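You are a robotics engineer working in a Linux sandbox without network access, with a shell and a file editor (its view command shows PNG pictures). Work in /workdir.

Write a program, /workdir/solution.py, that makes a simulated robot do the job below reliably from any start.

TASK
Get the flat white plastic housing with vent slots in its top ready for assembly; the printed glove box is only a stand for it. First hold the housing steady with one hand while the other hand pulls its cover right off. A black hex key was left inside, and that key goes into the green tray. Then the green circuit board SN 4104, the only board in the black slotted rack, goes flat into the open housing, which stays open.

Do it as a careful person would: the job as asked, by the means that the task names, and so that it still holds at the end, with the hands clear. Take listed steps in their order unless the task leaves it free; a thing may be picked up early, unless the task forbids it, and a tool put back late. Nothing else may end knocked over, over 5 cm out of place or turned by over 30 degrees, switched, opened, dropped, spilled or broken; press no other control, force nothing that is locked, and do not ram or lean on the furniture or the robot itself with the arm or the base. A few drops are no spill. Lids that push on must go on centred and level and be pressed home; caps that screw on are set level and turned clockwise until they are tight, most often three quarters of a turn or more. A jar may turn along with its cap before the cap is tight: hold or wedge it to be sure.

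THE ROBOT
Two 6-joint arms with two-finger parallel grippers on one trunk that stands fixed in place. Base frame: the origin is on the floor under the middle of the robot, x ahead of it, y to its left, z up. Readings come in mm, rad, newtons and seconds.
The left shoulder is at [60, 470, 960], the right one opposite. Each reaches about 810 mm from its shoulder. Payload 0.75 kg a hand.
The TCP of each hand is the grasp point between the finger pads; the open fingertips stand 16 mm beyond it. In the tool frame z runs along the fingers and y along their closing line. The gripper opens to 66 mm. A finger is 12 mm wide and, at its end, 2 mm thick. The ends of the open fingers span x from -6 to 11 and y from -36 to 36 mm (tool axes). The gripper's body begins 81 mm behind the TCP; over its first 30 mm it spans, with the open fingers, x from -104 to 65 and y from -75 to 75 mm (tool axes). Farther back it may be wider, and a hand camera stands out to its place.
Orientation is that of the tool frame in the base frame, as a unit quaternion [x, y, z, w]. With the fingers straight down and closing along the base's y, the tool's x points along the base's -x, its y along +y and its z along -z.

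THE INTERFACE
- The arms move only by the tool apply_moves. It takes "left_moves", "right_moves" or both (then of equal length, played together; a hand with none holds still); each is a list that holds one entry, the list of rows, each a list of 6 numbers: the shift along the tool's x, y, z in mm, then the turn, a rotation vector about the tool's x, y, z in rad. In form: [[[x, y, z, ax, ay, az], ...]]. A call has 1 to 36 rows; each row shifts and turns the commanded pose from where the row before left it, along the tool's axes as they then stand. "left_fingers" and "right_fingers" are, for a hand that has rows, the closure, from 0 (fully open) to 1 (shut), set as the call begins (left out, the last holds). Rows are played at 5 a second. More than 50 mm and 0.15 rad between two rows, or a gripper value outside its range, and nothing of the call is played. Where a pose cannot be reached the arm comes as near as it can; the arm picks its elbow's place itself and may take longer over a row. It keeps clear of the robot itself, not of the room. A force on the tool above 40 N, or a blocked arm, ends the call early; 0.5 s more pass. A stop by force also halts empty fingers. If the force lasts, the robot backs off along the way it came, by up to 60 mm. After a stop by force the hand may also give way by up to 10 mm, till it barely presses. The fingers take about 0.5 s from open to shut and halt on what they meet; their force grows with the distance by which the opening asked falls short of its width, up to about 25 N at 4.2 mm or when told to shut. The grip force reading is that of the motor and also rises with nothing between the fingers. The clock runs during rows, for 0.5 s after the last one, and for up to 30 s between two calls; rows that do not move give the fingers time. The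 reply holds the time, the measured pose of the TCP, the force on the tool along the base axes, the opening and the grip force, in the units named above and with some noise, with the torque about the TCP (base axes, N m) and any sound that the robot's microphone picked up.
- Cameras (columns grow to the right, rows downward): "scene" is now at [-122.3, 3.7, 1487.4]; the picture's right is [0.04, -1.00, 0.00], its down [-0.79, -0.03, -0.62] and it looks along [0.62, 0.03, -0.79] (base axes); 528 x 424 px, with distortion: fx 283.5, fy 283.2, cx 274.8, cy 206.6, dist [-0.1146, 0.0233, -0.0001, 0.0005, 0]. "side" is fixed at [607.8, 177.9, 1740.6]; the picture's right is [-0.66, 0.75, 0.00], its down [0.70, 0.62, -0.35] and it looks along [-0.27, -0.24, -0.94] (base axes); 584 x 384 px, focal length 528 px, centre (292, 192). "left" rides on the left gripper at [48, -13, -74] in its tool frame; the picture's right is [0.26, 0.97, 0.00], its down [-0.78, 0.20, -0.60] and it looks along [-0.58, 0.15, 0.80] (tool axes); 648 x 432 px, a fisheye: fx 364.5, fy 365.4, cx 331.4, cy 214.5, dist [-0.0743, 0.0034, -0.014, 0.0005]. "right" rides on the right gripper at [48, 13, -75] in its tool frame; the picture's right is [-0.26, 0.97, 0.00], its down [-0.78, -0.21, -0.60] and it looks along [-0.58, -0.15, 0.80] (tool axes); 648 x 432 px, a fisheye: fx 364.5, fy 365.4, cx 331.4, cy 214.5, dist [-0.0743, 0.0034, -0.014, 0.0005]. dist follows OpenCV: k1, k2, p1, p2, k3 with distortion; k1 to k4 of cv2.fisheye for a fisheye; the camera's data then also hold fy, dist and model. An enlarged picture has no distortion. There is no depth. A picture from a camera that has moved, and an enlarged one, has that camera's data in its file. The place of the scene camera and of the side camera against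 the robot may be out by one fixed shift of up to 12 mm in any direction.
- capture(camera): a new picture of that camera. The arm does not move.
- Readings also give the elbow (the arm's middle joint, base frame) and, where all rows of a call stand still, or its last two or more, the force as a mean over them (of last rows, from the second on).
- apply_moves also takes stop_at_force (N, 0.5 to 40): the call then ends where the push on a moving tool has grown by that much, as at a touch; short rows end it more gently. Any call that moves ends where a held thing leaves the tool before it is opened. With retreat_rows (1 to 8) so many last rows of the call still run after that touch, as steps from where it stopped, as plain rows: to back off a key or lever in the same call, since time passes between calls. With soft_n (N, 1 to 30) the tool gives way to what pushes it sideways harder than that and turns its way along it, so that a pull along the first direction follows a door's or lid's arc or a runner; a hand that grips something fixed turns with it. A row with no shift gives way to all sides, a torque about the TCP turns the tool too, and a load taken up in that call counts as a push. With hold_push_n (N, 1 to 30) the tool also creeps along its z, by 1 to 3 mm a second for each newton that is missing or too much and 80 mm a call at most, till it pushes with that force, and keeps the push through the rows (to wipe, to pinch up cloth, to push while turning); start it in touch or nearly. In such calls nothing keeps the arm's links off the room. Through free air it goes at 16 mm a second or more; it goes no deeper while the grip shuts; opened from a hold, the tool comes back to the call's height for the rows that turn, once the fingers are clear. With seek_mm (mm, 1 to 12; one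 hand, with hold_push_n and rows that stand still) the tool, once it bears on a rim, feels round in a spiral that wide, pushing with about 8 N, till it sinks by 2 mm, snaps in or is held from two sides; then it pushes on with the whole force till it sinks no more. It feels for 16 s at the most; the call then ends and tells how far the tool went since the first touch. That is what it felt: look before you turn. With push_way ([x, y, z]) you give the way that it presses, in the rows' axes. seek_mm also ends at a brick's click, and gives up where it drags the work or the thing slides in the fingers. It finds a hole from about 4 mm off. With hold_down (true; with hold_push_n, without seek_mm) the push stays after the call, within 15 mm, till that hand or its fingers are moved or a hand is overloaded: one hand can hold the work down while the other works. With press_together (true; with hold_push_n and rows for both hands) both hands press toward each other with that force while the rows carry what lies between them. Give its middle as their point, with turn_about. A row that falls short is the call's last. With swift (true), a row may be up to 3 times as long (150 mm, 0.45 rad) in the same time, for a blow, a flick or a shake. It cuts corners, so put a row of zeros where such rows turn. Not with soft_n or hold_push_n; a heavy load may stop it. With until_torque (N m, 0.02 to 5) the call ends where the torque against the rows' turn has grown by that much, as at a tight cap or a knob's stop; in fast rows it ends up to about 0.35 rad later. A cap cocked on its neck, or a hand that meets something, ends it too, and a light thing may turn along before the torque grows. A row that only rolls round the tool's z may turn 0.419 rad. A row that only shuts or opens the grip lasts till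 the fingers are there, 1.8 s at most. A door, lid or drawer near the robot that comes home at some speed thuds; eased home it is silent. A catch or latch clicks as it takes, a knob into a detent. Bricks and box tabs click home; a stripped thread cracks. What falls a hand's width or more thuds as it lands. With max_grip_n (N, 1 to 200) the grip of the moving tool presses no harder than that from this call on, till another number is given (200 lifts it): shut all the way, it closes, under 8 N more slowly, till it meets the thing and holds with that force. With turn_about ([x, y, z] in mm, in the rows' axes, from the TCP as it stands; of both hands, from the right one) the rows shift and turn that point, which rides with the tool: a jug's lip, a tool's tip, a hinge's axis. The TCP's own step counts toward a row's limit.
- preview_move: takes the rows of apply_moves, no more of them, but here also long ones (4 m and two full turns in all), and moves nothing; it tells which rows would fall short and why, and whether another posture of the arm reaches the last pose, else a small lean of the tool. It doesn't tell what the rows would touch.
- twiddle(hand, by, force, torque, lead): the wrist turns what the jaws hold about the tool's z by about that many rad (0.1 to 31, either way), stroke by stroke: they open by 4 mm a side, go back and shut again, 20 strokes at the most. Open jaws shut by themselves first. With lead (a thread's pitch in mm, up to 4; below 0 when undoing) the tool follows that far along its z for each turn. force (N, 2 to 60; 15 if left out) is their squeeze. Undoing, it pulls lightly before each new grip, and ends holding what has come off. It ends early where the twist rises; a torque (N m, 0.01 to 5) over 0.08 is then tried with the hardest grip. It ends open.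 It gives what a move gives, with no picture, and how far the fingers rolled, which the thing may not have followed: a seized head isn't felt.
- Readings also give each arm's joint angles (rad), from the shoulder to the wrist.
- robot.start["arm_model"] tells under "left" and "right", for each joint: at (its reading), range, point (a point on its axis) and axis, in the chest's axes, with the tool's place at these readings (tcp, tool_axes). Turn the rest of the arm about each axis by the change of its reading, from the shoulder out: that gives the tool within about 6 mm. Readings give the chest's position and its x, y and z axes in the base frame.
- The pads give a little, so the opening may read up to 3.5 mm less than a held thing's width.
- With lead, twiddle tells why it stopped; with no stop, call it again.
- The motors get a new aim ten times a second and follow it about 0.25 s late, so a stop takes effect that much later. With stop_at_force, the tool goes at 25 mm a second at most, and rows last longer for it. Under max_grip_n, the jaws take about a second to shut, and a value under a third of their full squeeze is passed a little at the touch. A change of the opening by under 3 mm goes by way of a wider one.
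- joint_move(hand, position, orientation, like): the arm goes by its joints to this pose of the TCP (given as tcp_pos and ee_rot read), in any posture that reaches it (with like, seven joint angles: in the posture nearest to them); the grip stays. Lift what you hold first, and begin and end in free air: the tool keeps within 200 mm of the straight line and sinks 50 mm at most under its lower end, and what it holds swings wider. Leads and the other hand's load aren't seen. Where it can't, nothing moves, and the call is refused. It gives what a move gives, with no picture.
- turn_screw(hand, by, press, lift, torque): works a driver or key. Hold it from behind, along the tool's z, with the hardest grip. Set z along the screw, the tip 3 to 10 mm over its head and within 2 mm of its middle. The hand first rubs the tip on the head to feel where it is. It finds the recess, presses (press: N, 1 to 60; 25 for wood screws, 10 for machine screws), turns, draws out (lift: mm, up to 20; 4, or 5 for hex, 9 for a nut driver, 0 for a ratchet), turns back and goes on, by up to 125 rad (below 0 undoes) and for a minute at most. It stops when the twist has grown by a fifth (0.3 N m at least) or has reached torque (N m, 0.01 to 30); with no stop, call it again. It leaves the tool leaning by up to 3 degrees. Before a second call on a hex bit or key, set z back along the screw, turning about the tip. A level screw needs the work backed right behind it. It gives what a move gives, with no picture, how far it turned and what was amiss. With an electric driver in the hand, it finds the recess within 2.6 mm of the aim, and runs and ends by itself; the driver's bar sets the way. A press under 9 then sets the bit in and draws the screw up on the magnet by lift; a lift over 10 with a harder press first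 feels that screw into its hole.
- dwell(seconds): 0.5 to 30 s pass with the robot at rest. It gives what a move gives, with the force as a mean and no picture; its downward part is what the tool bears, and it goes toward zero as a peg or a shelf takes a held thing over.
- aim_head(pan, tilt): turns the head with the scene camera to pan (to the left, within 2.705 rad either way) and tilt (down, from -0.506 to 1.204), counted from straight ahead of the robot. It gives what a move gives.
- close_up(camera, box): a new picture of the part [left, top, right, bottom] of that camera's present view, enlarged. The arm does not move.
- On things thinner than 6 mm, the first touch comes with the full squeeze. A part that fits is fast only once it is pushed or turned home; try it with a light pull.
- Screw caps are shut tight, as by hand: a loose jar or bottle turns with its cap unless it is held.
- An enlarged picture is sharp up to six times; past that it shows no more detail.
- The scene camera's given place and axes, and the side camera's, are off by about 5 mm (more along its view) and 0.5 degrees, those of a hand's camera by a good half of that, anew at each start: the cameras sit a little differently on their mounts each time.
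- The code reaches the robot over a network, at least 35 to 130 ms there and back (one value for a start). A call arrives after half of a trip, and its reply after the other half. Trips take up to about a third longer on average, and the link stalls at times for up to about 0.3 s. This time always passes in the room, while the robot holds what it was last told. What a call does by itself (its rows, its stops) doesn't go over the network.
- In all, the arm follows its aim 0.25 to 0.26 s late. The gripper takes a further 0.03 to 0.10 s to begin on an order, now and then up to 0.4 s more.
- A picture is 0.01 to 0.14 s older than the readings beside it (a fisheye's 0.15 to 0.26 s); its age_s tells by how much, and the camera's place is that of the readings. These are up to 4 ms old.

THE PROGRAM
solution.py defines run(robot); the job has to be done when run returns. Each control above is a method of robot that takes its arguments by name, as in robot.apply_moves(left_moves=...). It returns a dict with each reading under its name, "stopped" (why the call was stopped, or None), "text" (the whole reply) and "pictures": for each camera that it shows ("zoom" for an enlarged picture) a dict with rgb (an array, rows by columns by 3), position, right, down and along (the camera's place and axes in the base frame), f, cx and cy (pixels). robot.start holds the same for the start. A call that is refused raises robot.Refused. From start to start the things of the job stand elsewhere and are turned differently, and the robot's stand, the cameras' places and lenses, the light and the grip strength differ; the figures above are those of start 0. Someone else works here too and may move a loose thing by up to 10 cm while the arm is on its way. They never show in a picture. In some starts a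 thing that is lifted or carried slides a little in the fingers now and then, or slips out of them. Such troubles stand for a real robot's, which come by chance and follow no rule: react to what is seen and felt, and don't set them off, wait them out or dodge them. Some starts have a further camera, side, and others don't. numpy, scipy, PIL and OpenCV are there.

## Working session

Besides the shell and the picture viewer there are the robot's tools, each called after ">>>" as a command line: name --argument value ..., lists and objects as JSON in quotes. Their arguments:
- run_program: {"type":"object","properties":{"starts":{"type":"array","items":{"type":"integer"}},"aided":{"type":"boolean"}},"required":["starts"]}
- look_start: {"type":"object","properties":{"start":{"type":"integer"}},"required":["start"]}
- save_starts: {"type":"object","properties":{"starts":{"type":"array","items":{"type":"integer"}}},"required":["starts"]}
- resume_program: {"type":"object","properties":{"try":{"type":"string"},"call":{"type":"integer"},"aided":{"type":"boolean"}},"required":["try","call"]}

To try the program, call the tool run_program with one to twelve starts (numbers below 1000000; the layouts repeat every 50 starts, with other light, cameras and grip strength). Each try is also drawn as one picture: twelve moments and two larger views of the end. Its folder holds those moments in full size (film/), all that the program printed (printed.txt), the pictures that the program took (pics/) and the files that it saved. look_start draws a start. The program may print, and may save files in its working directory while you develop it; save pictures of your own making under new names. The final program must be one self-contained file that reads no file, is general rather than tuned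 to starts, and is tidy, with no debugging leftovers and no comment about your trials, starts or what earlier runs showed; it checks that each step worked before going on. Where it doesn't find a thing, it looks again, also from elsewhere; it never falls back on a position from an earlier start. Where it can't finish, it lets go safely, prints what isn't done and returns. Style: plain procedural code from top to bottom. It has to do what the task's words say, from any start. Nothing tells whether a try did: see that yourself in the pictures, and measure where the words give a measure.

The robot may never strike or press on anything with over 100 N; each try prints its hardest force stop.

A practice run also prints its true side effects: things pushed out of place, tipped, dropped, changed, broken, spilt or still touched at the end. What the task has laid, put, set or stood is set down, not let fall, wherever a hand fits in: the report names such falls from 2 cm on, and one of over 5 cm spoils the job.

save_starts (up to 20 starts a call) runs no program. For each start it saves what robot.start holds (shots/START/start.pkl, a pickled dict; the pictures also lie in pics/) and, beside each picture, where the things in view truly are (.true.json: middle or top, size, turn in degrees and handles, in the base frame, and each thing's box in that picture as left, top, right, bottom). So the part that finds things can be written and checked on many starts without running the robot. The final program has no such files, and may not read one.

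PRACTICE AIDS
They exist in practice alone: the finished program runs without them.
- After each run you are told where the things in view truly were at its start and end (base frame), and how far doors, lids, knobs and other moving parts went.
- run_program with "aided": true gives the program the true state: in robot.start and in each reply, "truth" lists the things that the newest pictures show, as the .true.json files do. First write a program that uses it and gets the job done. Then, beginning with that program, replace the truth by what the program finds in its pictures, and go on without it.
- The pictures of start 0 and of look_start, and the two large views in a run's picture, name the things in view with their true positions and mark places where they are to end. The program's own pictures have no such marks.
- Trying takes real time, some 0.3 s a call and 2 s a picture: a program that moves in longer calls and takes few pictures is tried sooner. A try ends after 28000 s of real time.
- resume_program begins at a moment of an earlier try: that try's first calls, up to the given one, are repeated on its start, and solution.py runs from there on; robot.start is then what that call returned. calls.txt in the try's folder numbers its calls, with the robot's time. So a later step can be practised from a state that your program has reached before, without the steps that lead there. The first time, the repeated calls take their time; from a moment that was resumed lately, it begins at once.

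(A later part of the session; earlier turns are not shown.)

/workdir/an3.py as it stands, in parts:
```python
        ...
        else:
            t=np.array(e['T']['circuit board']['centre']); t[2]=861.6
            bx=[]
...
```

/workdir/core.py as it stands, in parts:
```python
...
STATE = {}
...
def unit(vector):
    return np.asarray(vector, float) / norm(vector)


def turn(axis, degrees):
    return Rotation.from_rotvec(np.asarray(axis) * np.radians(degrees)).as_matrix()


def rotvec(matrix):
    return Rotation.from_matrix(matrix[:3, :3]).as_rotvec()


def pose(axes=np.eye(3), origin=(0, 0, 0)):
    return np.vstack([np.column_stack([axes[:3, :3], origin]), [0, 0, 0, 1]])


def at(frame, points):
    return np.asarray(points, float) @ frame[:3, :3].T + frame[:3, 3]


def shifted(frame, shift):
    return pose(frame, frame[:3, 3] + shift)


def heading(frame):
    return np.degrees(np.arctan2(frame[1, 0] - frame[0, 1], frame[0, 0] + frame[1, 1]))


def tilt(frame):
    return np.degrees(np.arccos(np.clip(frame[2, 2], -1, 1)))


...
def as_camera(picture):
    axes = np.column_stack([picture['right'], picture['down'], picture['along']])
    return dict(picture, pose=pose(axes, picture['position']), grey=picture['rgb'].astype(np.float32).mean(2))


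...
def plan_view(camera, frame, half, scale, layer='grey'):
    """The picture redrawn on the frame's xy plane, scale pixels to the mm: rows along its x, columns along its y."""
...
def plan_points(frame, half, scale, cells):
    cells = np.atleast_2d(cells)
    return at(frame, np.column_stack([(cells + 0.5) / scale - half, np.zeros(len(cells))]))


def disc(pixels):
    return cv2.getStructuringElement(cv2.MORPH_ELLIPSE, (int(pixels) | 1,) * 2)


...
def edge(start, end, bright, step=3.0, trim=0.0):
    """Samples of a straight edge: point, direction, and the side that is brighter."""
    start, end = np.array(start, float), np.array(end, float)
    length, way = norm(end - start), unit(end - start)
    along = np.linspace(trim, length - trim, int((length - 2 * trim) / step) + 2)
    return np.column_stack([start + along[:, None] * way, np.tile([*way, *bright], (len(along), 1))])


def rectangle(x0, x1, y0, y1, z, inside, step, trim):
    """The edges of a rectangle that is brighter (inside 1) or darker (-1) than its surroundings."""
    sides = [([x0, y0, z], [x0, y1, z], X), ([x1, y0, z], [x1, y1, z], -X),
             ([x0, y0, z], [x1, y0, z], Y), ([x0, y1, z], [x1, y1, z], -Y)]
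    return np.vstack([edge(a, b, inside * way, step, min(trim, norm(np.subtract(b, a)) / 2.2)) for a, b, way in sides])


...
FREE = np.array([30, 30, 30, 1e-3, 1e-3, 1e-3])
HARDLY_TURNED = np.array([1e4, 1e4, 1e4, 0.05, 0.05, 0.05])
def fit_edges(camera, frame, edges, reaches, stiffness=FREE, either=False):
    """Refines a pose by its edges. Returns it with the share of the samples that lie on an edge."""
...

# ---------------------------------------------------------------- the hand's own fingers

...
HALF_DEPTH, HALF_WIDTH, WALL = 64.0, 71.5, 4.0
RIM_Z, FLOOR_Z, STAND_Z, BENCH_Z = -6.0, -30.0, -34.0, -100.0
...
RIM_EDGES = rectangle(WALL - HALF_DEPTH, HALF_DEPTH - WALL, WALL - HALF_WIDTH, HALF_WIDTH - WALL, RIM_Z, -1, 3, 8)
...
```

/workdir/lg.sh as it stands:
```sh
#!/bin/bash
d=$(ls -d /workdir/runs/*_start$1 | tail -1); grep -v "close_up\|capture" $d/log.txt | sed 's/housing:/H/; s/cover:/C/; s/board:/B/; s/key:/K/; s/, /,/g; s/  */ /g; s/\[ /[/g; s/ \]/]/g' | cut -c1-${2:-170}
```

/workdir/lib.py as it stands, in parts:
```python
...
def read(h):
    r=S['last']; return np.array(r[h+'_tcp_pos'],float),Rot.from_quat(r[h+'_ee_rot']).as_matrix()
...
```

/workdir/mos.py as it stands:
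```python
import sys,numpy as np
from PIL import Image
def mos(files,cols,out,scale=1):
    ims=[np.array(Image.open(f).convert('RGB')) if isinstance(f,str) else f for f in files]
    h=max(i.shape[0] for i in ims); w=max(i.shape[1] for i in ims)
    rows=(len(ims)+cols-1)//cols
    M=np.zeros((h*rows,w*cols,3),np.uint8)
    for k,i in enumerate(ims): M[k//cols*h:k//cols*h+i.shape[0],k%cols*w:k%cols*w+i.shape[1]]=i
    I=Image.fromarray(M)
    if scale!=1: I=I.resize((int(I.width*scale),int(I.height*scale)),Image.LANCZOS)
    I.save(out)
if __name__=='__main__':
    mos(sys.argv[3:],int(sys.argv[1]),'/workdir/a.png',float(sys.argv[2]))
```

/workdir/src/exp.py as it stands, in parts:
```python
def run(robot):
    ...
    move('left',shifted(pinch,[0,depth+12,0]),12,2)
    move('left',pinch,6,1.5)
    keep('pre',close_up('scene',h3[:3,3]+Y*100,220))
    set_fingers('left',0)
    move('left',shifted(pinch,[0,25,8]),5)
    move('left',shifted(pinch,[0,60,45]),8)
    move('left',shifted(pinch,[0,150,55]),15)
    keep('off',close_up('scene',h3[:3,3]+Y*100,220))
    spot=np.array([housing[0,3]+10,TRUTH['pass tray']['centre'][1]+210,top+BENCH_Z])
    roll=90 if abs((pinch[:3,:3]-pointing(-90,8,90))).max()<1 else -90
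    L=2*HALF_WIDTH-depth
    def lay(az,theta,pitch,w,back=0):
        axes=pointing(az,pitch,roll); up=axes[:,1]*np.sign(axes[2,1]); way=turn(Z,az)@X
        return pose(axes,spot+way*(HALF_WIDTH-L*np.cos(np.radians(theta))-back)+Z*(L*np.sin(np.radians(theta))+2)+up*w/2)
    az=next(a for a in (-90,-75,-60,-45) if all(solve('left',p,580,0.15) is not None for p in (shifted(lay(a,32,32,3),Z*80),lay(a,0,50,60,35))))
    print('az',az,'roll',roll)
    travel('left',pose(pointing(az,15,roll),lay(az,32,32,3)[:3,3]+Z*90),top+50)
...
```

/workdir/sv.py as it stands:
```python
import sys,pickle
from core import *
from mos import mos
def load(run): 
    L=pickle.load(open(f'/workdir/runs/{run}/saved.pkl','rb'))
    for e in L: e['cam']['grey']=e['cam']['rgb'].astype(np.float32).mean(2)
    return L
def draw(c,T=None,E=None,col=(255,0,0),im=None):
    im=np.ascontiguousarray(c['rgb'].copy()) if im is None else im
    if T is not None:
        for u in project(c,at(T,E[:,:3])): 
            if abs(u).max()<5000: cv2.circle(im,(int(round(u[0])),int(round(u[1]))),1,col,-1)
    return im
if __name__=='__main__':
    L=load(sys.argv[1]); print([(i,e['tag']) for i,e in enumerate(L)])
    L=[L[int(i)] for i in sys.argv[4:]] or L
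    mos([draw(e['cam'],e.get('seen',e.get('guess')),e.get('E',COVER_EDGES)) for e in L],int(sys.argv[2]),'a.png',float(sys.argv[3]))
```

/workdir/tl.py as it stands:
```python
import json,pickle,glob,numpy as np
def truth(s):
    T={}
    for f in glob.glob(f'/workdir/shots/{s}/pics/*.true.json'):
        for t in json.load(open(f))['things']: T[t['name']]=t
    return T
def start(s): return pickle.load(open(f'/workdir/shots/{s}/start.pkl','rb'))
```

```bash
cd /workdir && ./lg.sh 3 150 | sed -n '/pop/,$p'
```

```text
#38 57s rP n1 [433.8 -58.6 901.1] lag[-3. 4.4 -0.3] d507 F20 op11.3/0 H[439,5,880]/-90/0 C[438,17,897]/-92/0 heard: pop 
#39 58s lP n1 [437.7 79.7 879.] lag[-0. -0.8 -3.3] d432 F8 op56.1/0 H[439,5,880]/-90/0 C[438,18,897]/-92/0 
#40 59s l n1 [440.3 82. 875.3] lag[-0.7 0.1 0.3] d433 F15 op56.0/0 H[439,5,880]/-90/0 C[438,20,897]/-94/0 
#41 60s r n4 [440.9 -51. 902.1] lag[-0.9 1. -1.1] d515 F21 op11.8/0 H[439,5,880]/-90/0 C[443,25,897]/-91/0 
#42 62s r n1 [440. -55.7 903.] lag[1. 0.7 -0.8] d511 F20 op12.3/0 H[439,5,880]/-90/0 C[443,25,897]/-91/0 
#43 63s r n3 [439.6 -58.3 955.8] lag[0.3 -0.4 -2.8] d522 F8 op12.3/0 H[439,5,880]/-90/0 C[443,25,897]/-91/0 
#44 66s r n8 [444.3 -61. 974.6] lag[-0.6 -0.1 0.4] d581 F29 op65.8/0 H[439,5,880]/-90/0 C[443,24,897]/-91/0 
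 5 find_cover [443.9 25. 899.3] h-0.8 t0.5
 6 find_right_wall [440.4 6.5 902.1] h0.2 t0.0
#47 67s r n3 [415.1 -62.1 925.9] lag[0.4 -1. -2.] d547 F28 op11.7/0 H[439,5,880]/-90/0 C[443,24,897]/-91/0 
#48 69s r n3 [415.1 -62.5 907.4] lag[0.4 -0.6 -0.4] d542 F7 op11.7/0 H[439,5,880]/-90/0 C[443,24,897]/-91/0 
#49 71s r n5 [415.1 -63.2 884.1] lag[0.4 0.2 -0.2] d536 F7 op11.7/0 H[439,5,880]/-90/0 C[443,24,897]/-91/0 
#50 72s r n0 [415.1 -63.1 883.1] lag[0.4 0. 0.9] d535 F11 op3.5/33 H[439,5,880]/-90/0 C[443,24,897]/-91/0 
held True
#52 74s l n4 [441.6 119.5 880.6] lag[0.4 1. -1.8] d418 F18 op56.0/0 H[440,5,879]/-90/0 C[444,24,896]/-91/0 
#53 76s l n3 [442. 130.5 950.6] lag[-0.3 -1. 0.] d426 F9 op56.0/0 H[440,5,879]/-90/0 C[444,24,896]/-91/0 
#54 77s l n4 [462.6 102.2 964.9] lag[-0.3 0. 0.1] d459 F16 op65.9/0 H[440,5,879]/-90/0 C[444,24,896]/-91/0 
 8 find_cover [442.8 23.3 901.3] h-1.0 t0.1
slide 19.225781413155488
#56 79s l n4 [462.2 181.4 975.5] lag[0.4 0.8 0.2] d435 F18 op65.9/0 H[440,5,880]/-90/0 C[444,23,897]/-91/0 
#57 84s l n17 [442.4 124.6 948.3] lag[1.5 0.2 0.8] d404 F5 op30.1/0 H[441,4,880]/-90/0 C[445,23,897]/-91/0 
#58 86s l n5 [440.9 105.7 899.8] lag[3. 1.1 -0.8] d411 F14 op30.1/0 H[441,4,880]/-90/0 C[445,23,897]/-91/0 
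#59 87s l n1 [442.1 105.6 899.3] lag[1.8 1.2 -0.2] d411 F13 op30.1/0 H[441,4,880]/-91/0 C[445,23,897]/-91/0 
#60 88s l n5 [443. 78.7 900.4] lag[0.9 0.8 -1.3] d422 F14 op30.1/0 H[441,4,880]/-91/0 C[445,23,897]/-91/0 
#62 90s l n0 [443.9 77.3 901.1] lag[0.1 2.2 -2.1] d423 F12 op6.2/33 H[441,4,879]/-91/0 C[446,21,898]/-91/1 
#63 92s l n6 [443.3 102.1 910.8] lag[0.6 2.4 -3.7] d412 F17 op5.3/33 H[441,4,879]/-91/0 C[446,46,903]/-90/6 
#64 95s l n7 [443.1 138.4 942.4] lag[0.8 1.1 1.7] d400 F17 op4.8/33 H[441,4,880]/-91/0 C[445,83,933]/-90/8 
#65 97s l n7 [443.3 229. 951.3] lag[0.6 0.5 2.8] d384 F17 op4.8/34 H[441,4,880]/-91/0 C[445,173,942]/-90/8 
az -90 roll 90
#67 100s l n11 [452.2 503.8 959.] lag[0.6 3.3 4.1] d461 F16 op4.8/33 H[442,4,880]/-91/0 C[452,445,942]/-92/15 
#70 104s l n6 [450.7 505.6 895.4] lag[2.1 1.4 2.7] d448 F18 op4.8/33 H[442,4,880]/-91/0 C[450,454,862]/-93/32 
#71 106s l n5 [450.6 504.8 873.5] lag[2.3 2.4 -0.4] d446 F7 op4.8/33 H[442,4,880]/-91/0 C[450,452,840]/-92/32 
#73 107s l n0 [450.3 504.8 873.2] lag[2.5 2.4 -0.1] d446 F2 op13.9/0 H[442,4,880]/-91/0 C[450,453,838]/-92/30 
#74 109s l n0 [450.3 504.8 873.3] lag[2.5 2.4 -0.2] d446 F5 op30.1/0 H[442,4,880]/-91/0 C[450,455,835]/-92/27 
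#75 110s l n0 [450.2 504.7 873.4] lag[2.6 2.5 -0.3] d446 F2 op60.0/0 H[442,4,880]/-91/0 C[450,458,828]/-92/21 
#76 113s lP n8 [451.1 501.9 851.7] lag[1.7 2.5 1.2] d434 F18 op60.0/0 H[442,4,880]/-91/0 C[451,456,819]/-92/13 
#77 115s lP n7 [451.7 507.8 826.6] lag[1.1 2.5 -1.] d429 F14 op60.0/0 H[442,3,880]/-91/0 C[451,458,803]/-92/0 
#79 117s lP n8 [450.5 536.4 823.8] lag[2.3 2.9 0.7] d440 F15 op60.0/0 H[442,4,880]/-91/0 C[451,458,803]/-92/0 
#80 119s l n5 [448.5 535.6 942.5] lag[2. 0.8 1.3] d461 F9 op60.0/0 H[442,4,880]/-91/0 C[451,458,803]/-92/0 
#84 123s r n0 [416.6 -65.3 880.9] lag[-1. 2.3 3.1] d534 F8 op12.1/0 H[442,3,880]/-91/0 C[451,458,803]/-92/0 
#85 125s r n6 [417. -64.8 929.8] lag[-0.4 -0.5 1.1] d549 F9 op12.1/0 H[442,3,880]/-91/0 C[451,458,803]/-92/0 
#86 127s r n7 [435.7 -46.5 972.7] lag[0.3 -0.9 0.3] d588 F32 op66.0/0 H[442,3,880]/-91/0 C[451,458,803]/-92/0 
#88 134s r n27 [228.5 -560.3 1118.7] lag[1.5 0.3 1.3] d416 F12 op66.0/0 H[442,3,880]/-91/0 C[451,458,803]/-92/0 
#89 139s l n20 [426.1 45.8 976.9] lag[1.6 -0.7 -4.] d496 F13 op66.2/0 H[442,3,880]/-91/0 C[451,458,803]/-92/0 K[474,2,872]/-95/0 
#91 144s l n17 [447.2 67.7 960.4] lag[1.5 0.7 -0.8] d484 F5 op66.2/0 H[442,3,880]/-91/0 C[451,458,803]/-92/0 K[474,2,872]/-95/0 
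#93 150s l n26 [403.9 34.9 970.3] lag[1.7 -0. 0.6] d533 F14 op66.2/0 H[442,3,880]/-91/0 C[451,458,803]/-92/0 K[474,2,872]/-95/0 
#96 156s l n21 [227.3 560.1 1119.1] lag[2.7 -0.1 0.9] d421 F13 op66.2/0 H[442,3,880]/-91/0 C[451,458,803]/-92/0 K[474,2,872]/-95/0 
{'name': 'hex key','centre': [474.0,2.0,872.0],'size': [95.0,36.0,5.0],'yaw': -95.0,'tilt': 0,'foot_top_z': [870.0,875.0],'handles': [[460.0,13.0,872.
real time 171.43628454208374
```

```bash
cd /workdir && tail -2 runs/022_start3/log.txt | head -1; python3 sv.py 022_start3 4 0.6 6 7 9 10 11 12 14 15 16 17 18 19
```

```text
{'name': 'hex key', 'centre': [474.0, 2.0, 872.0], 'size': [95.0, 36.0, 5.0], 'yaw': -95.0, 'tilt': 0, 'foot_top_z': [870.0, 875.0], 'handles': [[460.0, 13.0, 872.0]]}
[(0, 'find_cover'), (1, 'scene'), (2, 'find_cover'), (3, 'find_cover'), (4, 'find_cover'), (5, 'find_cover'), (6, 'find_right_wall'), (7, 'pinched'), (8, 'find_cover'), (9, 'pre'), (10, 'off'), (11, 'down'), (12, 'down'), (13, 'down'), (14, 'open'), (15, 'open'), (16, 'open'), (17, 'open'), (18, 'open'), (19, 'open')]
```

View /workdir/a.png

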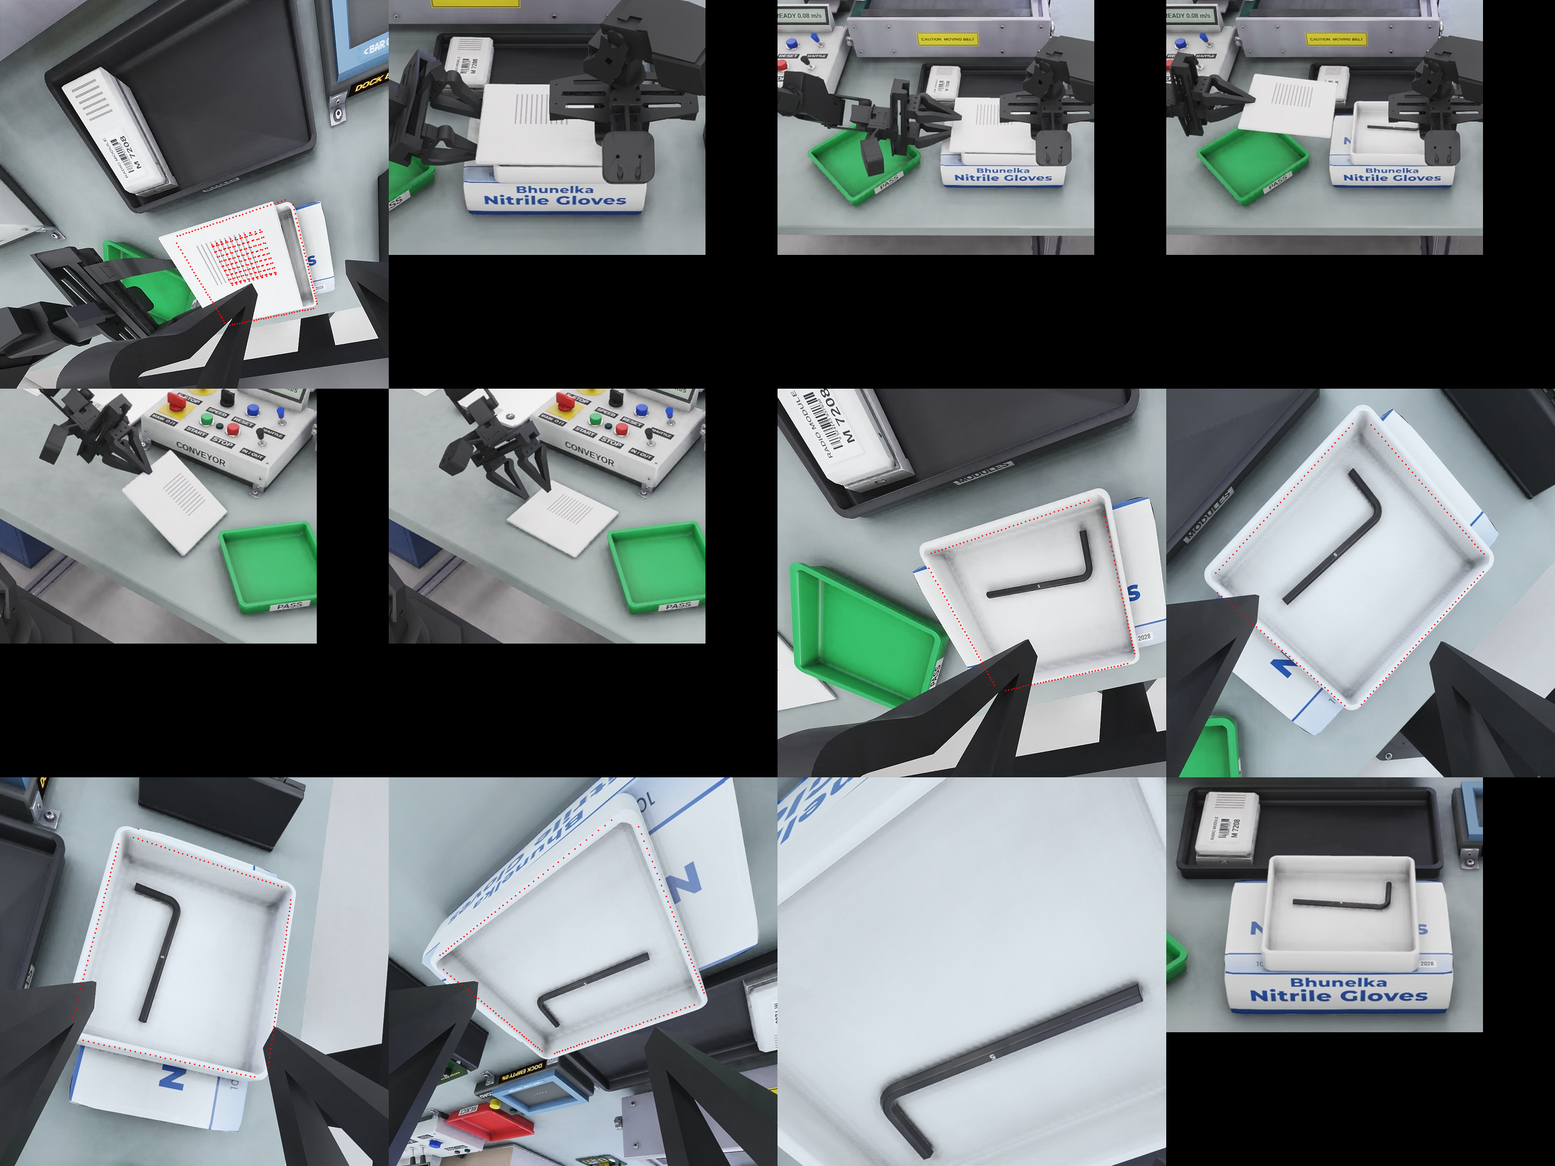

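```bash
cd /workdir && python3 - <<'E'
from tl import *
import pickle
for s in (3,7,14): print(truth(s)['circuit board'])
print(truth(3)['board rack']); print(truth(3)['pass tray'])
for s in (7,26,31,32,44,14,18,25,29,48):
    T=truth(s); print(s,np.subtract(T['circuit board']['centre'],T['board rack']['centre']),T['circuit board']['yaw'],T['circuit board']['tilt'],T['board rack']['centre'])
E
sed -n 1,200p an3.py; grep -n "board" lib.py | head -20
```

```text
{'name': 'circuit board', 'centre': [458.0, -262.0, 868.0], 'size': [125.0, 110.0, 17.0], 'yaw': -90.0, 'tilt': 0, 'foot_top_z': [860.0, 877.0], 'box': [-8, 122, 50, 178]}
{'name': 'circuit board', 'centre': [383.0, -219.0, 814.0], 'size': [125.0, 110.0, 17.0], 'yaw': 2.0, 'tilt': 0, 'foot_top_z': [806.0, 823.0], 'box': [-12, -23, 88, 121]}
{'name': 'circuit board', 'centre': [499.0, -290.0, 808.0], 'size': [125.0, 110.0, 17.0], 'yaw': 54.0, 'tilt': 0, 'foot_top_z': [800.0, 817.0], 'box': [-9, 86, 56, 171]}
{'name': 'board rack', 'centre': [440.0, -262.0, 830.0], 'size': [146.0, 150.0, 60.0], 'yaw': -90.0, 'tilt': 0, 'foot_top_z': [800.0, 860.0], 'box': [-18, 63, 92, 180]}
{'name': 'pass tray', 'centre': [439.0, 261.0, 812.0], 'size': [145.0, 150.0, 25.0], 'yaw': -46.0, 'tilt': 0, 'foot_top_z': [800.0, 825.0], 'box': [339, 142, 482, 291]}
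7 [ 29.   1. -16.] 2.0 0 [354.0, -220.0, 830.0]
26 [  3.  -1. -16.] 1.0 0 [490.0, -175.0, 830.0]
31 [-24.  -3. -16.] 0.0 0 [440.0, -260.0, 830.0]
32 [-27.   2. -16.] 0.0 0 [378.0, -220.0, 830.0]
44 [-21.   2. -16.] 0.0 0 [373.0, -220.0, 830.0]
14 [159.  54. -22.] 54.0 0 [340.0, -344.0, 830.0]
18 [152.  46. -22.] 64.0 0 [367.0, -170.0, 830.0]
25 [142. -19. -22.] 179.0 0 [374.0, -220.0, 830.0]
29 [  49. -138.  -22.] -92.0 0 [390.0, -136.0, 830.0]
48 [160. -24. -22.] -98.0 0 [356.0, -170.0, 830.0]
from lib import *
from mos import mos
from scipy.optimize import least_squares
np.set_printoptions(precision=2)
LL={st:pickle.load(open(f'runs/010_start{st}/cal.pkl','rb')) for st in (39,2)}
def cover_E(p,outline=True):
    x0,x1,pitch,w,zz=p
    E=[rectangle(x0,x1,(i-5)*pitch-w/2,(i-5)*pitch+w/2,0,-1,6,2) for i in range(11)]
    if outline: E.append(rectangle(-64+zz,64-zz,-71.5+zz,71.5-zz,-0.7,1,4,6))
    return np.vstack(E)
def board_E(p):
    fx,fy0,fy1,fa,fb,bar,fz,lx,ly,la,lb=p[:11]
    E=[rectangle(-55,55,-62.5,62.5,0,1,4,9)]
    for fy in (fy0,fy1):
        E.append(rectangle(fx-fa,fx+fa,fy-fb,fy+fb,fz,1,3,2))
        for sx in (-1,1):
            for sy in (-1,1):
                E.append(rectangle(*sorted([fx+sx*bar/2,fx+sx*(fa-bar)]),*sorted([fy+sy*bar/2,fy+sy*(fb-bar)]),fz,-1,4,3))
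    E.append(rectangle(lx-la,lx+la,ly-lb,ly+lb,0.1,1,3,1.5))
    return np.vstack(E)
def ridge(im,k):
    g=cv2.GaussianBlur(im.astype(np.float32).mean(2),(0,0),0.4*k); K=cv2.getStructuringElement(cv2.MORPH_ELLIPSE,(int(4.5*k)|1,)*2)
    cl=cv2.morphologyEx(g,cv2.MORPH_CLOSE,K); return np.clip((cl-g)/(cl+1),0,0.12)*(g>110)
pc=[-5,45,6,2,0.5]; pb=[-30.9,18,-22,15.2,17.06,2.09,3.5,-6.2,-25,4.6,15.14]
if __name__=='__main__':
  V=[]
  for st,L in LL.items():
    for e in L:
        c=e['zoom']; k=1.5
        if e['obj']=='cover':
            t=np.array(e['T']['housing cover']['centre'])+[0,0,3]
            r=find_cover(c,t)
            if r is None: print('miss'); continue
            R,t,q=r; v=1
        else:
            t=np.array(e['T']['circuit board']['centre']); t[2]=861.6
            bx=[]
            for fy in (20,-20):
                bx+=[(-15,15,fy-17,fy+17,1)]+[(*sorted([sx,sx*13]),*sorted([fy+sy,fy+sy*15]),0) for sx in(-1,1) for sy in(-1,1)]
            g=top_view(c,np.eye(3),t+[0,0,3],120,k).astype(np.float32).mean(2); g=cv2.morphologyEx(g,cv2.MORPH_TOPHAT,np.ones((7,7)))
            v,xy,a=match(g,paint(bx,44,k),k,np.radians(np.arange(-9,10,3)),(0.9,0.95,1,1.05))
            R=rz(a); t=t+[*xy,0]-R@[-30.9,-2,0]
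            R,t,q=fit_pose(c,R,t,board_E(pb),(3,3,2,1.2,1.2))
        e['pose']=(R,t); e['score']=(v,q); e['st']=st; V.append(e)

  for obj,fn,p in (('cover',cover_E,pc),):
    W=[e for e in V if e['obj']==obj and e['score'][1]>0.3][::(3 if obj=='cover' else 1)]
    for rep in range(3):
        E0=fn(p); ei=np.zeros(len(E0),bool)
        if obj=='board': ei[:len(rectangle(-55,55,-62.5,62.5,0,1,4,9))]=True
        obs=[seek_edges(e['zoom'],grey_of(e['zoom']),*e['pose'],E0,2 if rep<1 else 1,ei) for e in W]
        D=np.array([(fn(np.array(p)+1e-4*d)[:,:3]-E0[:,:3])*1e4 for d in np.eye(len(p))])
        def f(x):
            X=E0[:,:3]+np.tensordot(x[:len(p)],D,1); out=[x[:len(p)]*(0.1 if obj=='board' else np.array([.1,.1,.1,.1,100]))]
            for i,(e,(q,n,ok,b)) in enumerate(zip(W,obs)):
                y=x[len(p)+6*i:][:6]; R,t=e['pose']
                out.append(((q-project(e['zoom'],X@(rv(y[:3]/100)@R).T+t+y[3:]))*n).sum(1)[ok])
            return np.concatenate(out)
        r=least_squares(f,np.zeros(len(p)+6*len(W)),loss='cauchy',f_scale=0.5,max_nfev=12)
        p=np.array(p)+r.x[:len(p)]
        for i,e in enumerate(W):
            y=r.x[len(p)+6*i:][:6]; e['pose']=(rv(y[:3]/100)@e['pose'][0],e['pose'][1]+y[3:])
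        print(obj,p,np.median(np.abs(r.fun)))
  pickle.dump(V,open('V.pkl','wb'))
```

```bash
cd /workdir && python3 - <<'E'
import pickle,numpy as np
from mos import mos
V=pickle.load(open('V.pkl','rb'))
B=[e for e in V if e['obj']=='board']; print(len(B),[ (round(float(e['score'][0]),2),round(e['score'][1],2)) for e in B]); print(B[0].keys(),B[0]['zoom'].keys())
mos([B[i]['zoom']['rgb'] for i in (0,len(B)//3,2*len(B)//3,len(B)-1)],2,'a.png',1.0)
E
```

```text
16 [(0.78, 0.91), (0.75, 0.85), (0.72, 0.99), (0.77, 0.82), (0.78, 0.88), (0.69, 0.91), (0.7, 0.86), (0.76, 0.88), (0.75, 0.94), (0.71, 0.91), (0.7, 0.87), (0.78, 0.84), (0.67, 0.9), (0.73, 0.87), (0.81, 0.95), (0.76, 0.89)]
dict_keys(['h', 'obj', 'qc', 'dq', 'q', 'read', 'pic', 'zoom', 'T', 'pose', 'score', 'st']) dict_keys(['position', 'right', 'down', 'along', 'f', 'cx', 'cy', 'age_s', 'rgb'])
```

View /workdir/a.png

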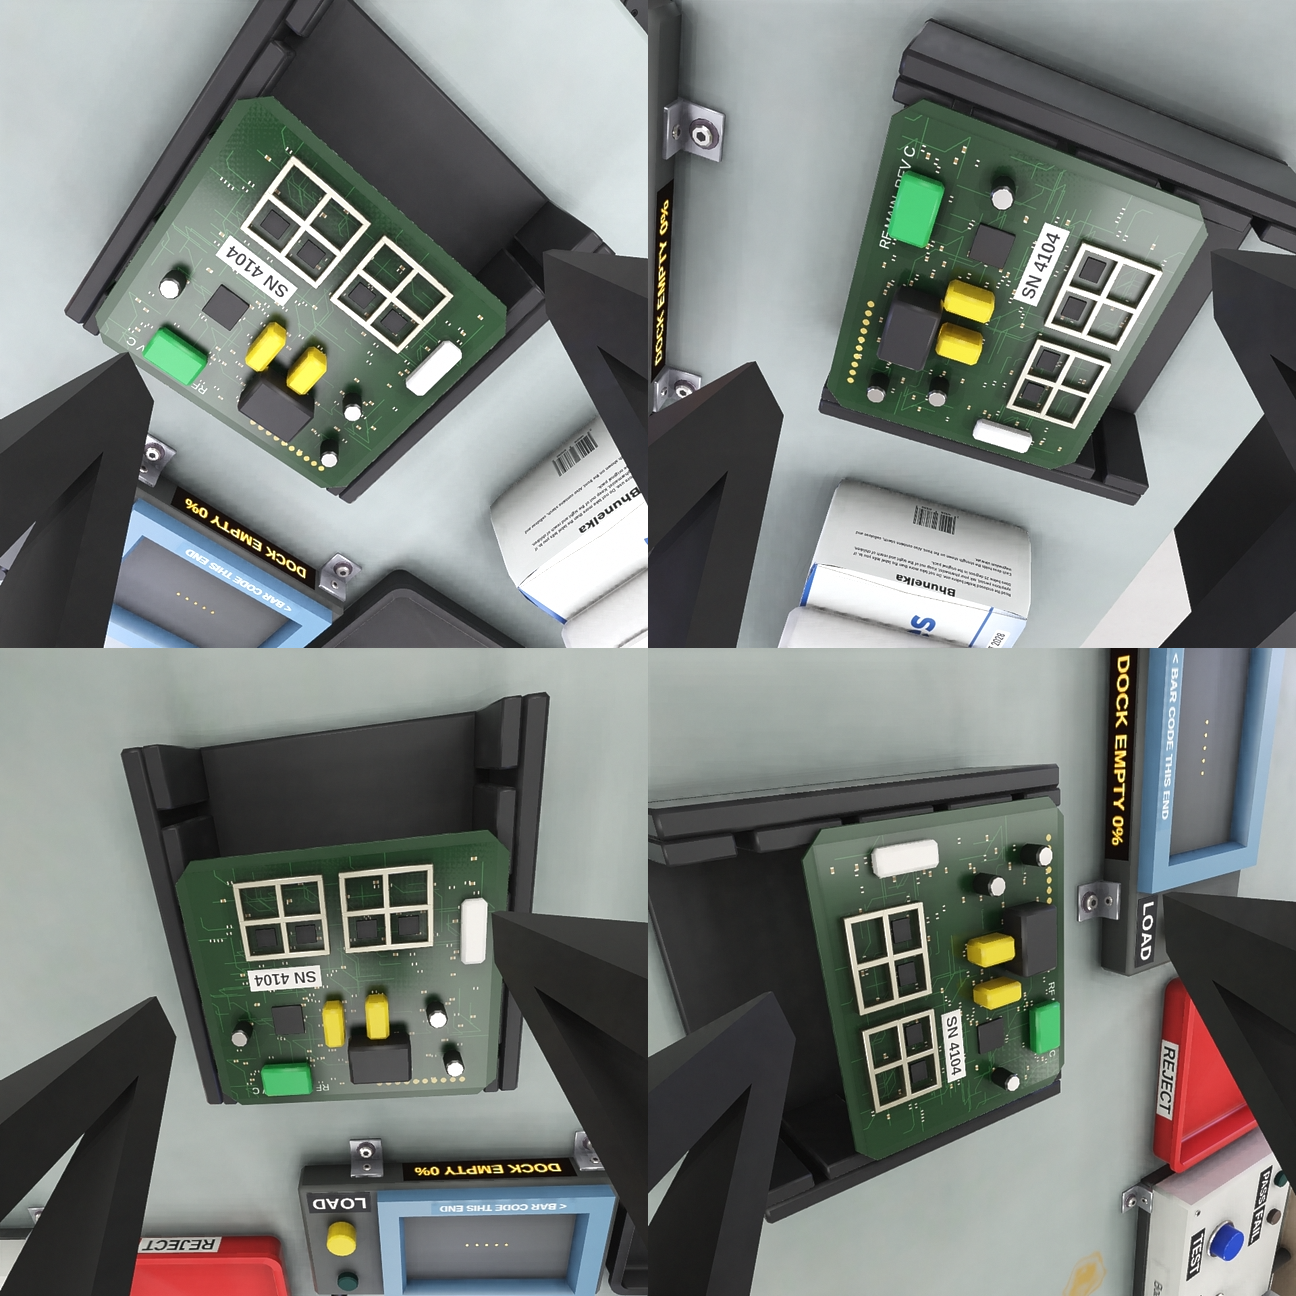

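```bash
cd /workdir && cat > an14.py <<'E'
import pickle
from core import *
from mos import mos
V=[e for e in pickle.load(open('V.pkl','rb')) if e['obj']=='board']
ims=[]
for z in (0,6,9,11,13,15):
    P=[plan_view(as_camera(e['zoom']),pose(*e['pose'])@pose(origin=[0,0,z]),65,4,'rgb') for e in V]
    im=np.ascontiguousarray(np.mean(P,0).astype(np.uint8))
    for t in range(-60,61,10):
        p=int((t+65)*4)
        for q in range(-60,61,10): cv2.circle(im,(p,int((q+65)*4)),1,(255,0,0),-1)
        if t%20==0: cv2.putText(im,str(t),(p-8,12),0,0.4,(255,0,0)); cv2.putText(im,str(t),(0,p+4),0,0.4,(255,0,0))
    cv2.putText(im,f'z{z}',(480,510),0,0.6,(255,255,0),2); ims.append(im)
mos(ims,3,'a.png',1)
E
python3 an14.py
```

```text
(no output)
```

View /workdir/a.png

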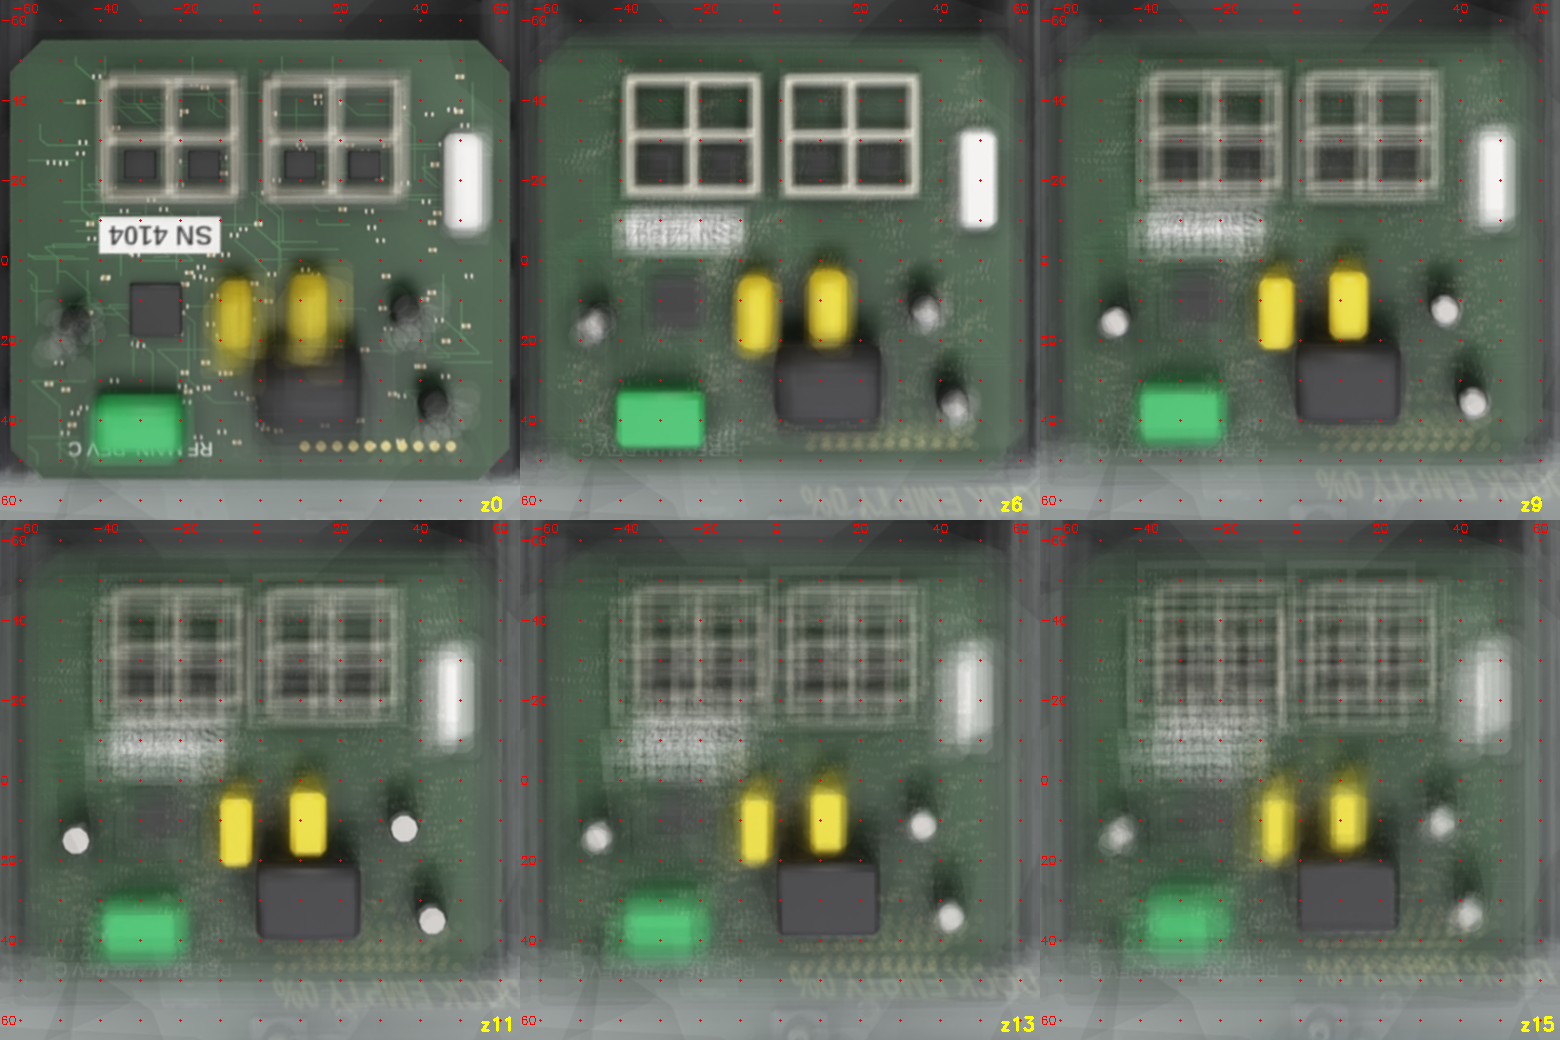

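```bash
cd /workdir && python3 - <<'E'
s=open('src/p1.py').read()
i=s.index("# ---------------------------------------------------------------- the hand's own fingers")
s=s[:i]+'''def ridges(view, scale, width):
    """How much brighter each pixel is than the ground beside it, for things narrower than width."""
    grey = cv2.GaussianBlur(view.astype(np.float32).min(2), (0, 0), 0.5 * scale)
    return cv2.morphologyEx(grey, cv2.MORPH_TOPHAT, disc(width * scale))


def match_boxes(camera, plane, half, scale, features, boxes, headings):
    """Where on the plane a pattern of boxes (x0, x1, y0, y1, z, colour) matches the features best: score and pose."""
    layers = cv2.GaussianBlur(features(plan_view(camera, plane, half, scale, 'rgb'), scale), (0, 0), 1.5 * scale)
    sight = at(inv(plane), camera['pose'][:3, 3])
    results = []
    for angle in headings:
        corners = [np.array([[x0, y0, z], [x0, y1, z], [x1, y1, z], [x1, y0, z]]) @ turn(Z, angle).T
                   - z * sight / sight[2] for x0, x1, y0, y1, z, _ in boxes]
        middle = int((np.abs(corners).max() + 4) * scale)
        pattern = np.zeros((2 * middle + 1, 2 * middle + 1, *layers.shape[2:]), np.uint8)
        for box, points in zip(boxes, corners):
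            cv2.fillConvexPoly(pattern, (16 * (points[:, 1::-1] * scale + middle)).astype(np.int32), box[5], shift=4)
        pattern = cv2.GaussianBlur(pattern.astype(np.float32), (0, 0), 1.5 * scale)
        scores = cv2.matchTemplate(layers, pattern, cv2.TM_CCOEFF_NORMED)
        scores[cv2.matchTemplate(layers, pattern, cv2.TM_CCOEFF) < 0.02 * pattern.var() * pattern.size] = 0
        cell = np.add(np.unravel_index(scores.argmax(), scores.shape), middle)
        results.append((scores.max(), pose(plane[:3, :3] @ turn(Z, angle), plan_points(plane, half, scale, cell)[0])))
    return max(results, key=lambda result: result[0])


'''+s[i:]
s+='''

OUTER_RIM_EDGES = rectangle(0.3 - HALF_DEPTH, HALF_DEPTH - 0.3, 0.3 - HALF_WIDTH, HALF_WIDTH - 0.3, RIM_Z, 1, 3, 8)
RIM_BOXES = [(-HALF_DEPTH, HALF_DEPTH, -HALF_WIDTH, HALF_WIDTH, 0, 200),
             (WALL - HALF_DEPTH, HALF_DEPTH - WALL, WALL - HALF_WIDTH, HALF_WIDTH - WALL, 0, 0)]


def rim_features(view, scale):
    return 8 * np.minimum(ridges(view, scale, 8), 25) * (view.min(2) > 110)


def find_rim(camera, guess, slack, stiffness=FREE):
    """The open housing's pose by its rim, within slack of the guess, or None."""
    if camera is None:
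        return None
    headings = np.arange(-6, 7, 2) if slack < 50 else np.arange(-45, 46, 3)
    score, rim = match_boxes(camera, shifted(guess, Z * RIM_Z), 95 + slack, 1, rim_features, RIM_BOXES, headings)
    edges = np.vstack([RIM_EDGES, OUTER_RIM_EDGES])
    housing, _ = fit_edges(camera, shifted(rim, -Z * RIM_Z), edges, (4, 3), np.maximum(stiffness, HARDLY_TURNED / 10))
    housing, share = fit_edges(camera, housing, edges, (3, 2, 1.5, 1), stiffness)
    STATE['dbg'] = score, share
    return housing if score > 0.3 and share > 0.3 else None


# ---------------------------------------------------------------- the key, the tray and room on the bench

def find_key(camera, floor, within):
    """The pose of the point on the key's long arm beside its centre of mass (x runs along that arm), or None."""
    half, scale = max(within) + 10, 2
    plane = shifted(floor, Z * 2.5)
    view = cv2.GaussianBlur(plan_view(camera, plane, half, scale, 'rgb').max(2).astype(np.float32), (0, 0), 1)
    dark = view < 0.65 * cv2.morphologyEx(view, cv2.MORPH_CLOSE, disc(14 * scale))
    _, labels, stats, _ = cv2.connectedComponentsWithStats(dark.astype(np.uint8))
    for label in np.argsort(-stats[:, 4]):
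        points = (np.argwhere(labels == label) + 0.5) / scale - half
        if not 350 < len(points) / scale ** 2 < 1300 or np.any(np.abs(points.mean(0)) > within):
            continue
        bands = []
        for angle in range(180):
            aside = points @ turn(Z, angle)[:2, 1]
            counts = np.convolve(np.bincount((2 * (aside - aside.min())).astype(int)), np.ones(14), 'same')
            bands.append((counts.max(), angle, aside.min() + counts.argmax() / 2))
        _, angle, middle = max(bands)
        along, aside = (points @ turn(Z, angle)[:2, :2]).T
        arm = np.abs(aside - middle) < 5
        if 70 < np.ptp(along[arm]) < 115 and arm.mean() > 0.6:
            way = angle + 180 * (along[arm].mean() < along.mean())
            return plane @ pose(turn(Z, way), turn(Z, angle) @ [along.mean(), aside[arm].mean(), 0])
    return None


def greenness(view):
    red, green, blue = cv2.GaussianBlur(view.astype(np.float32), (0, 0), 1).transpose(2, 0, 1)
    return (green - np.maximum(red, blue)) / (green + 20)


def find_tray(camera, plane, half):
    """The pose of the middle of the green tray's rim, taken to lie in the plane, or None."""
    green = greenness(plan_view(camera, plane, half, 1, 'rgb')) > 0.2
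    green = cv2.morphologyEx(green.astype(np.uint8), cv2.MORPH_CLOSE, disc(9))
    _, labels, stats, _ = cv2.connectedComponentsWithStats(green)
    for label in 1 + np.argsort(-stats[1:, 4])[:3]:
        middle, size, angle = cv2.minAreaRect(np.argwhere(labels == label))
        STATE['dbg'] = size, stats[label, 4]
        if 120 < min(size) and max(size) < 195 and stats[label, 4] > 11000:
            return pose(plane[:3, :3] @ turn(Z, angle), plan_points(plane, half, 1, middle)[0])
    return None


def bench_room(camera, plane, half, scale=0.5):
    """For each cell of the plan view, how far the bare bench reaches round it."""
    view = np.log(cv2.GaussianBlur(plan_view(camera, plane, half, scale, 'rgb').astype(np.float32), (0, 0), 1.2) + 20)
    rough = cv2.morphologyEx(view, cv2.MORPH_GRADIENT, disc(3)).max(2)
    smooth = (rough < 0.06) & (view.min(2) > np.log(70))
    _, labels, stats, _ = cv2.connectedComponentsWithStats(smooth.astype(np.uint8), connectivity=4)
    return labels, rough


# ---------------------------------------------------------------- the circuit board

BOARD_DEPTH, BOARD_WIDTH, BOARD_THICKNESS = 55.0, 62.5, 1.6
BOARD_OUTLINE = rectangle(-BOARD_DEPTH, BOARD_DEPTH, -BOARD_WIDTH, BOARD_WIDTH, 0, 1, 4, 9)
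SHIELDS = [(-46.1, -15.7, y - 17.06, y + 17.06) for y in (-22, 18.06)]
SHIELD_WINDOWS = [(x, x + 12.05, y, y + 13.9) for x0, _, y0, _ in SHIELDS
                  for x in (x0 + 2.1, x0 + 16.25) for y in (y0 + 2.1, y0 + 18.1)]
LABEL = (-10.8, -1.6, -40.1, -9.9)
BOARD_EDGES = np.vstack([BOARD_OUTLINE, rectangle(*LABEL, 0, 1, 3, 1.5)]
                        + [rectangle(*shield, 3.8, 1, 3, 2) for shield in SHIELDS]
                        + [rectangle(*window, 3.8, -1, 4, 3) for window in SHIELD_WINDOWS])
BOARD_BOXES = ([(*shield, 4, (200, 0)) for shield in SHIELDS] + [(*window, 4, (0, 0)) for window in SHIELD_WINDOWS]
               + [(*LABEL, 0, (150, 0)), (-32, -8, 45, 54, 5, (200, 0)),
                  (3, 19, 7.5, 16.5, 8, (0, 250)), (4.5, 21.5, -10, -2, 8, (0, 250))])


def board_features(view, scale):
    red, green, blue = view.astype(np.float32).transpose(2, 0, 1)
    yellow = np.clip((np.minimum(red, green) - blue) / (green + 30) - 0.15, 0, 0.35) / 0.35
    return np.dstack([2 * np.minimum(ridges(view, scale, 13), 100), 250 * yellow])


def find_board(camera, guess, half, rises=(0,), headings=range(0, 360, 8), stiffness=FREE):
    """The pose of the middle of the board's top, by its shield frames, label and yellow capacitors, or None."""
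    if camera is None:
        return None
    score, board = max((match_boxes(camera, guess @ pose(origin=Z * rise), half, 0.8, board_features, BOARD_BOXES,
                                    headings) for rise in rises), key=lambda result: result[0])
    sight = unit(board[:3, 3] - camera['pose'][:3, 3]) * norm(board[:3, 3] - camera['pose'][:3, 3]) / 30
    score, board = max((match_boxes(camera, shifted(board, step * sight), 90, 1.2, board_features, BOARD_BOXES,
                                    range(-4, 5, 2)) for step in range(-2, 3)), key=lambda result: result[0])
    either = np.arange(len(BOARD_EDGES)) < len(BOARD_OUTLINE)
    board, share = fit_edges(camera, board, BOARD_EDGES, (2.5, 2.5, 2, 1.2, 1.2), stiffness, either)
    STATE['dbg'] = score, share
    return board if score > 0.4 and share > 0.4 else None
'''
open('src/p1.py','w').write(s)
E
./mk.sh exp.py; cat > an15.py <<'E'
import pickle,time
from core import *
from sv import load,draw
from mos import mos
np.set_printoptions(precision=1,suppress=True,linewidth=220)
V=[e for e in pickle.load(open('V.pkl','rb')) if e['obj']=='board']
rng=np.random.default_rng(0)
for e in V[::2]:
    T=pose(*e['pose']); c=as_camera(e['zoom']); t=time.time()
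    b=find_board(c,pose(origin=T[:3,3]+rng.uniform(-20,20,3)),130,(-25,0,25))
    print(np.round(STATE['dbg'],2),None if b is None else ((inv(T)@b)[:3,3],np.degrees(rotvec(inv(T)@b))),round(time.time()-t,1))
L=load('022_start3'); ims=[]
for e in L[14:]:
    c=e['cam']; g=pose(origin=[440,6,902]); h=find_rim(c,g,25); print(np.round(STATE['dbg'],2),h[:3,3],heading(h),tilt(h))
    k=find_key(c,h@pose(origin=Z*FLOOR_Z),(56,63)); print('  key',None if k is None else ((inv(h)@k)[:3,3],heading(inv(h)@k)))
    im=draw(c,h,np.vstack([RIM_EDGES,OUTER_RIM_EDGES]))
    if k is not None: draw(c,k,edge([0,0,0],[50,0,0],Z),(0,255,0),im)
    ims.append(im)
mos(ims,3,'a.png',0.7)
E
python3 an15.py
```

```text
[0.8 1. ] (array([ 0., -0., -0.]), array([-0. , -0.4,  0. ])) 2.9
[0.9 0.9] (array([0.5, 0.2, 0.8]), array([ 0.5, -0.1, -0.3])) 2.8
[0.9 1. ] (array([ 0. , -0.1,  0.1]), array([-0.1, -0.4,  0. ])) 2.7
[0.8 1. ] (array([ 0. , -0. , -0.2]), array([ 0.1, -0.1, -0. ])) 2.6
[0.7 0.9] (array([-0. ,  0. , -0.5]), array([0.1, 0.5, 0.1])) 2.3
[0.9 1. ] (array([ 0. , -0. , -0.2]), array([ 0. , -0.1, -0. ])) 2.5
[0.8 1. ] (array([-0.1, -0. , -0.2]), array([ 0. ,  0.1, -0. ])) 2.6
[0.8 0.7] (array([ 1.3, -1.1,  2.8]), array([-1. , -0.9,  0.7])) 2.7
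[0.7 0.8] [443.    5.3 900.9] -0.7989216739911551 0.545231059559866
  key (array([ 16.4, -10.1, -27.5]), np.float64(86.0))
[0.7 0.9] [442.5   3.6 901.1] -0.36621200834047163 0.2956967455205891
  key (array([ 16.4, -11.5, -27.5]), np.float64(86.0))
[0.7 0.8] [441.4   3.2 900.9] -0.8352440391470531 0.09662290337147256
  key (array([ 16.5, -13.4, -27.5]), np.float64(87.0))
[0.7 0.8] [442.9   3.8 901.1] -0.3993836931758421 0.6663179031180025
  key (array([ 16.6, -10.4, -27.5]), np.float64(86.0))Traceback (most recent call last):
  File "/workdir/an15.py", line 14, in <module>
    c=e['cam']; g=pose(origin=[440,6,902]); h=find_rim(c,g,25); print(np.round(STATE['dbg'],2),h[:3,3],heading(h),tilt(h))
                                                                                               ~^^^^^^
TypeError: 'NoneType' object is not subscriptable
```

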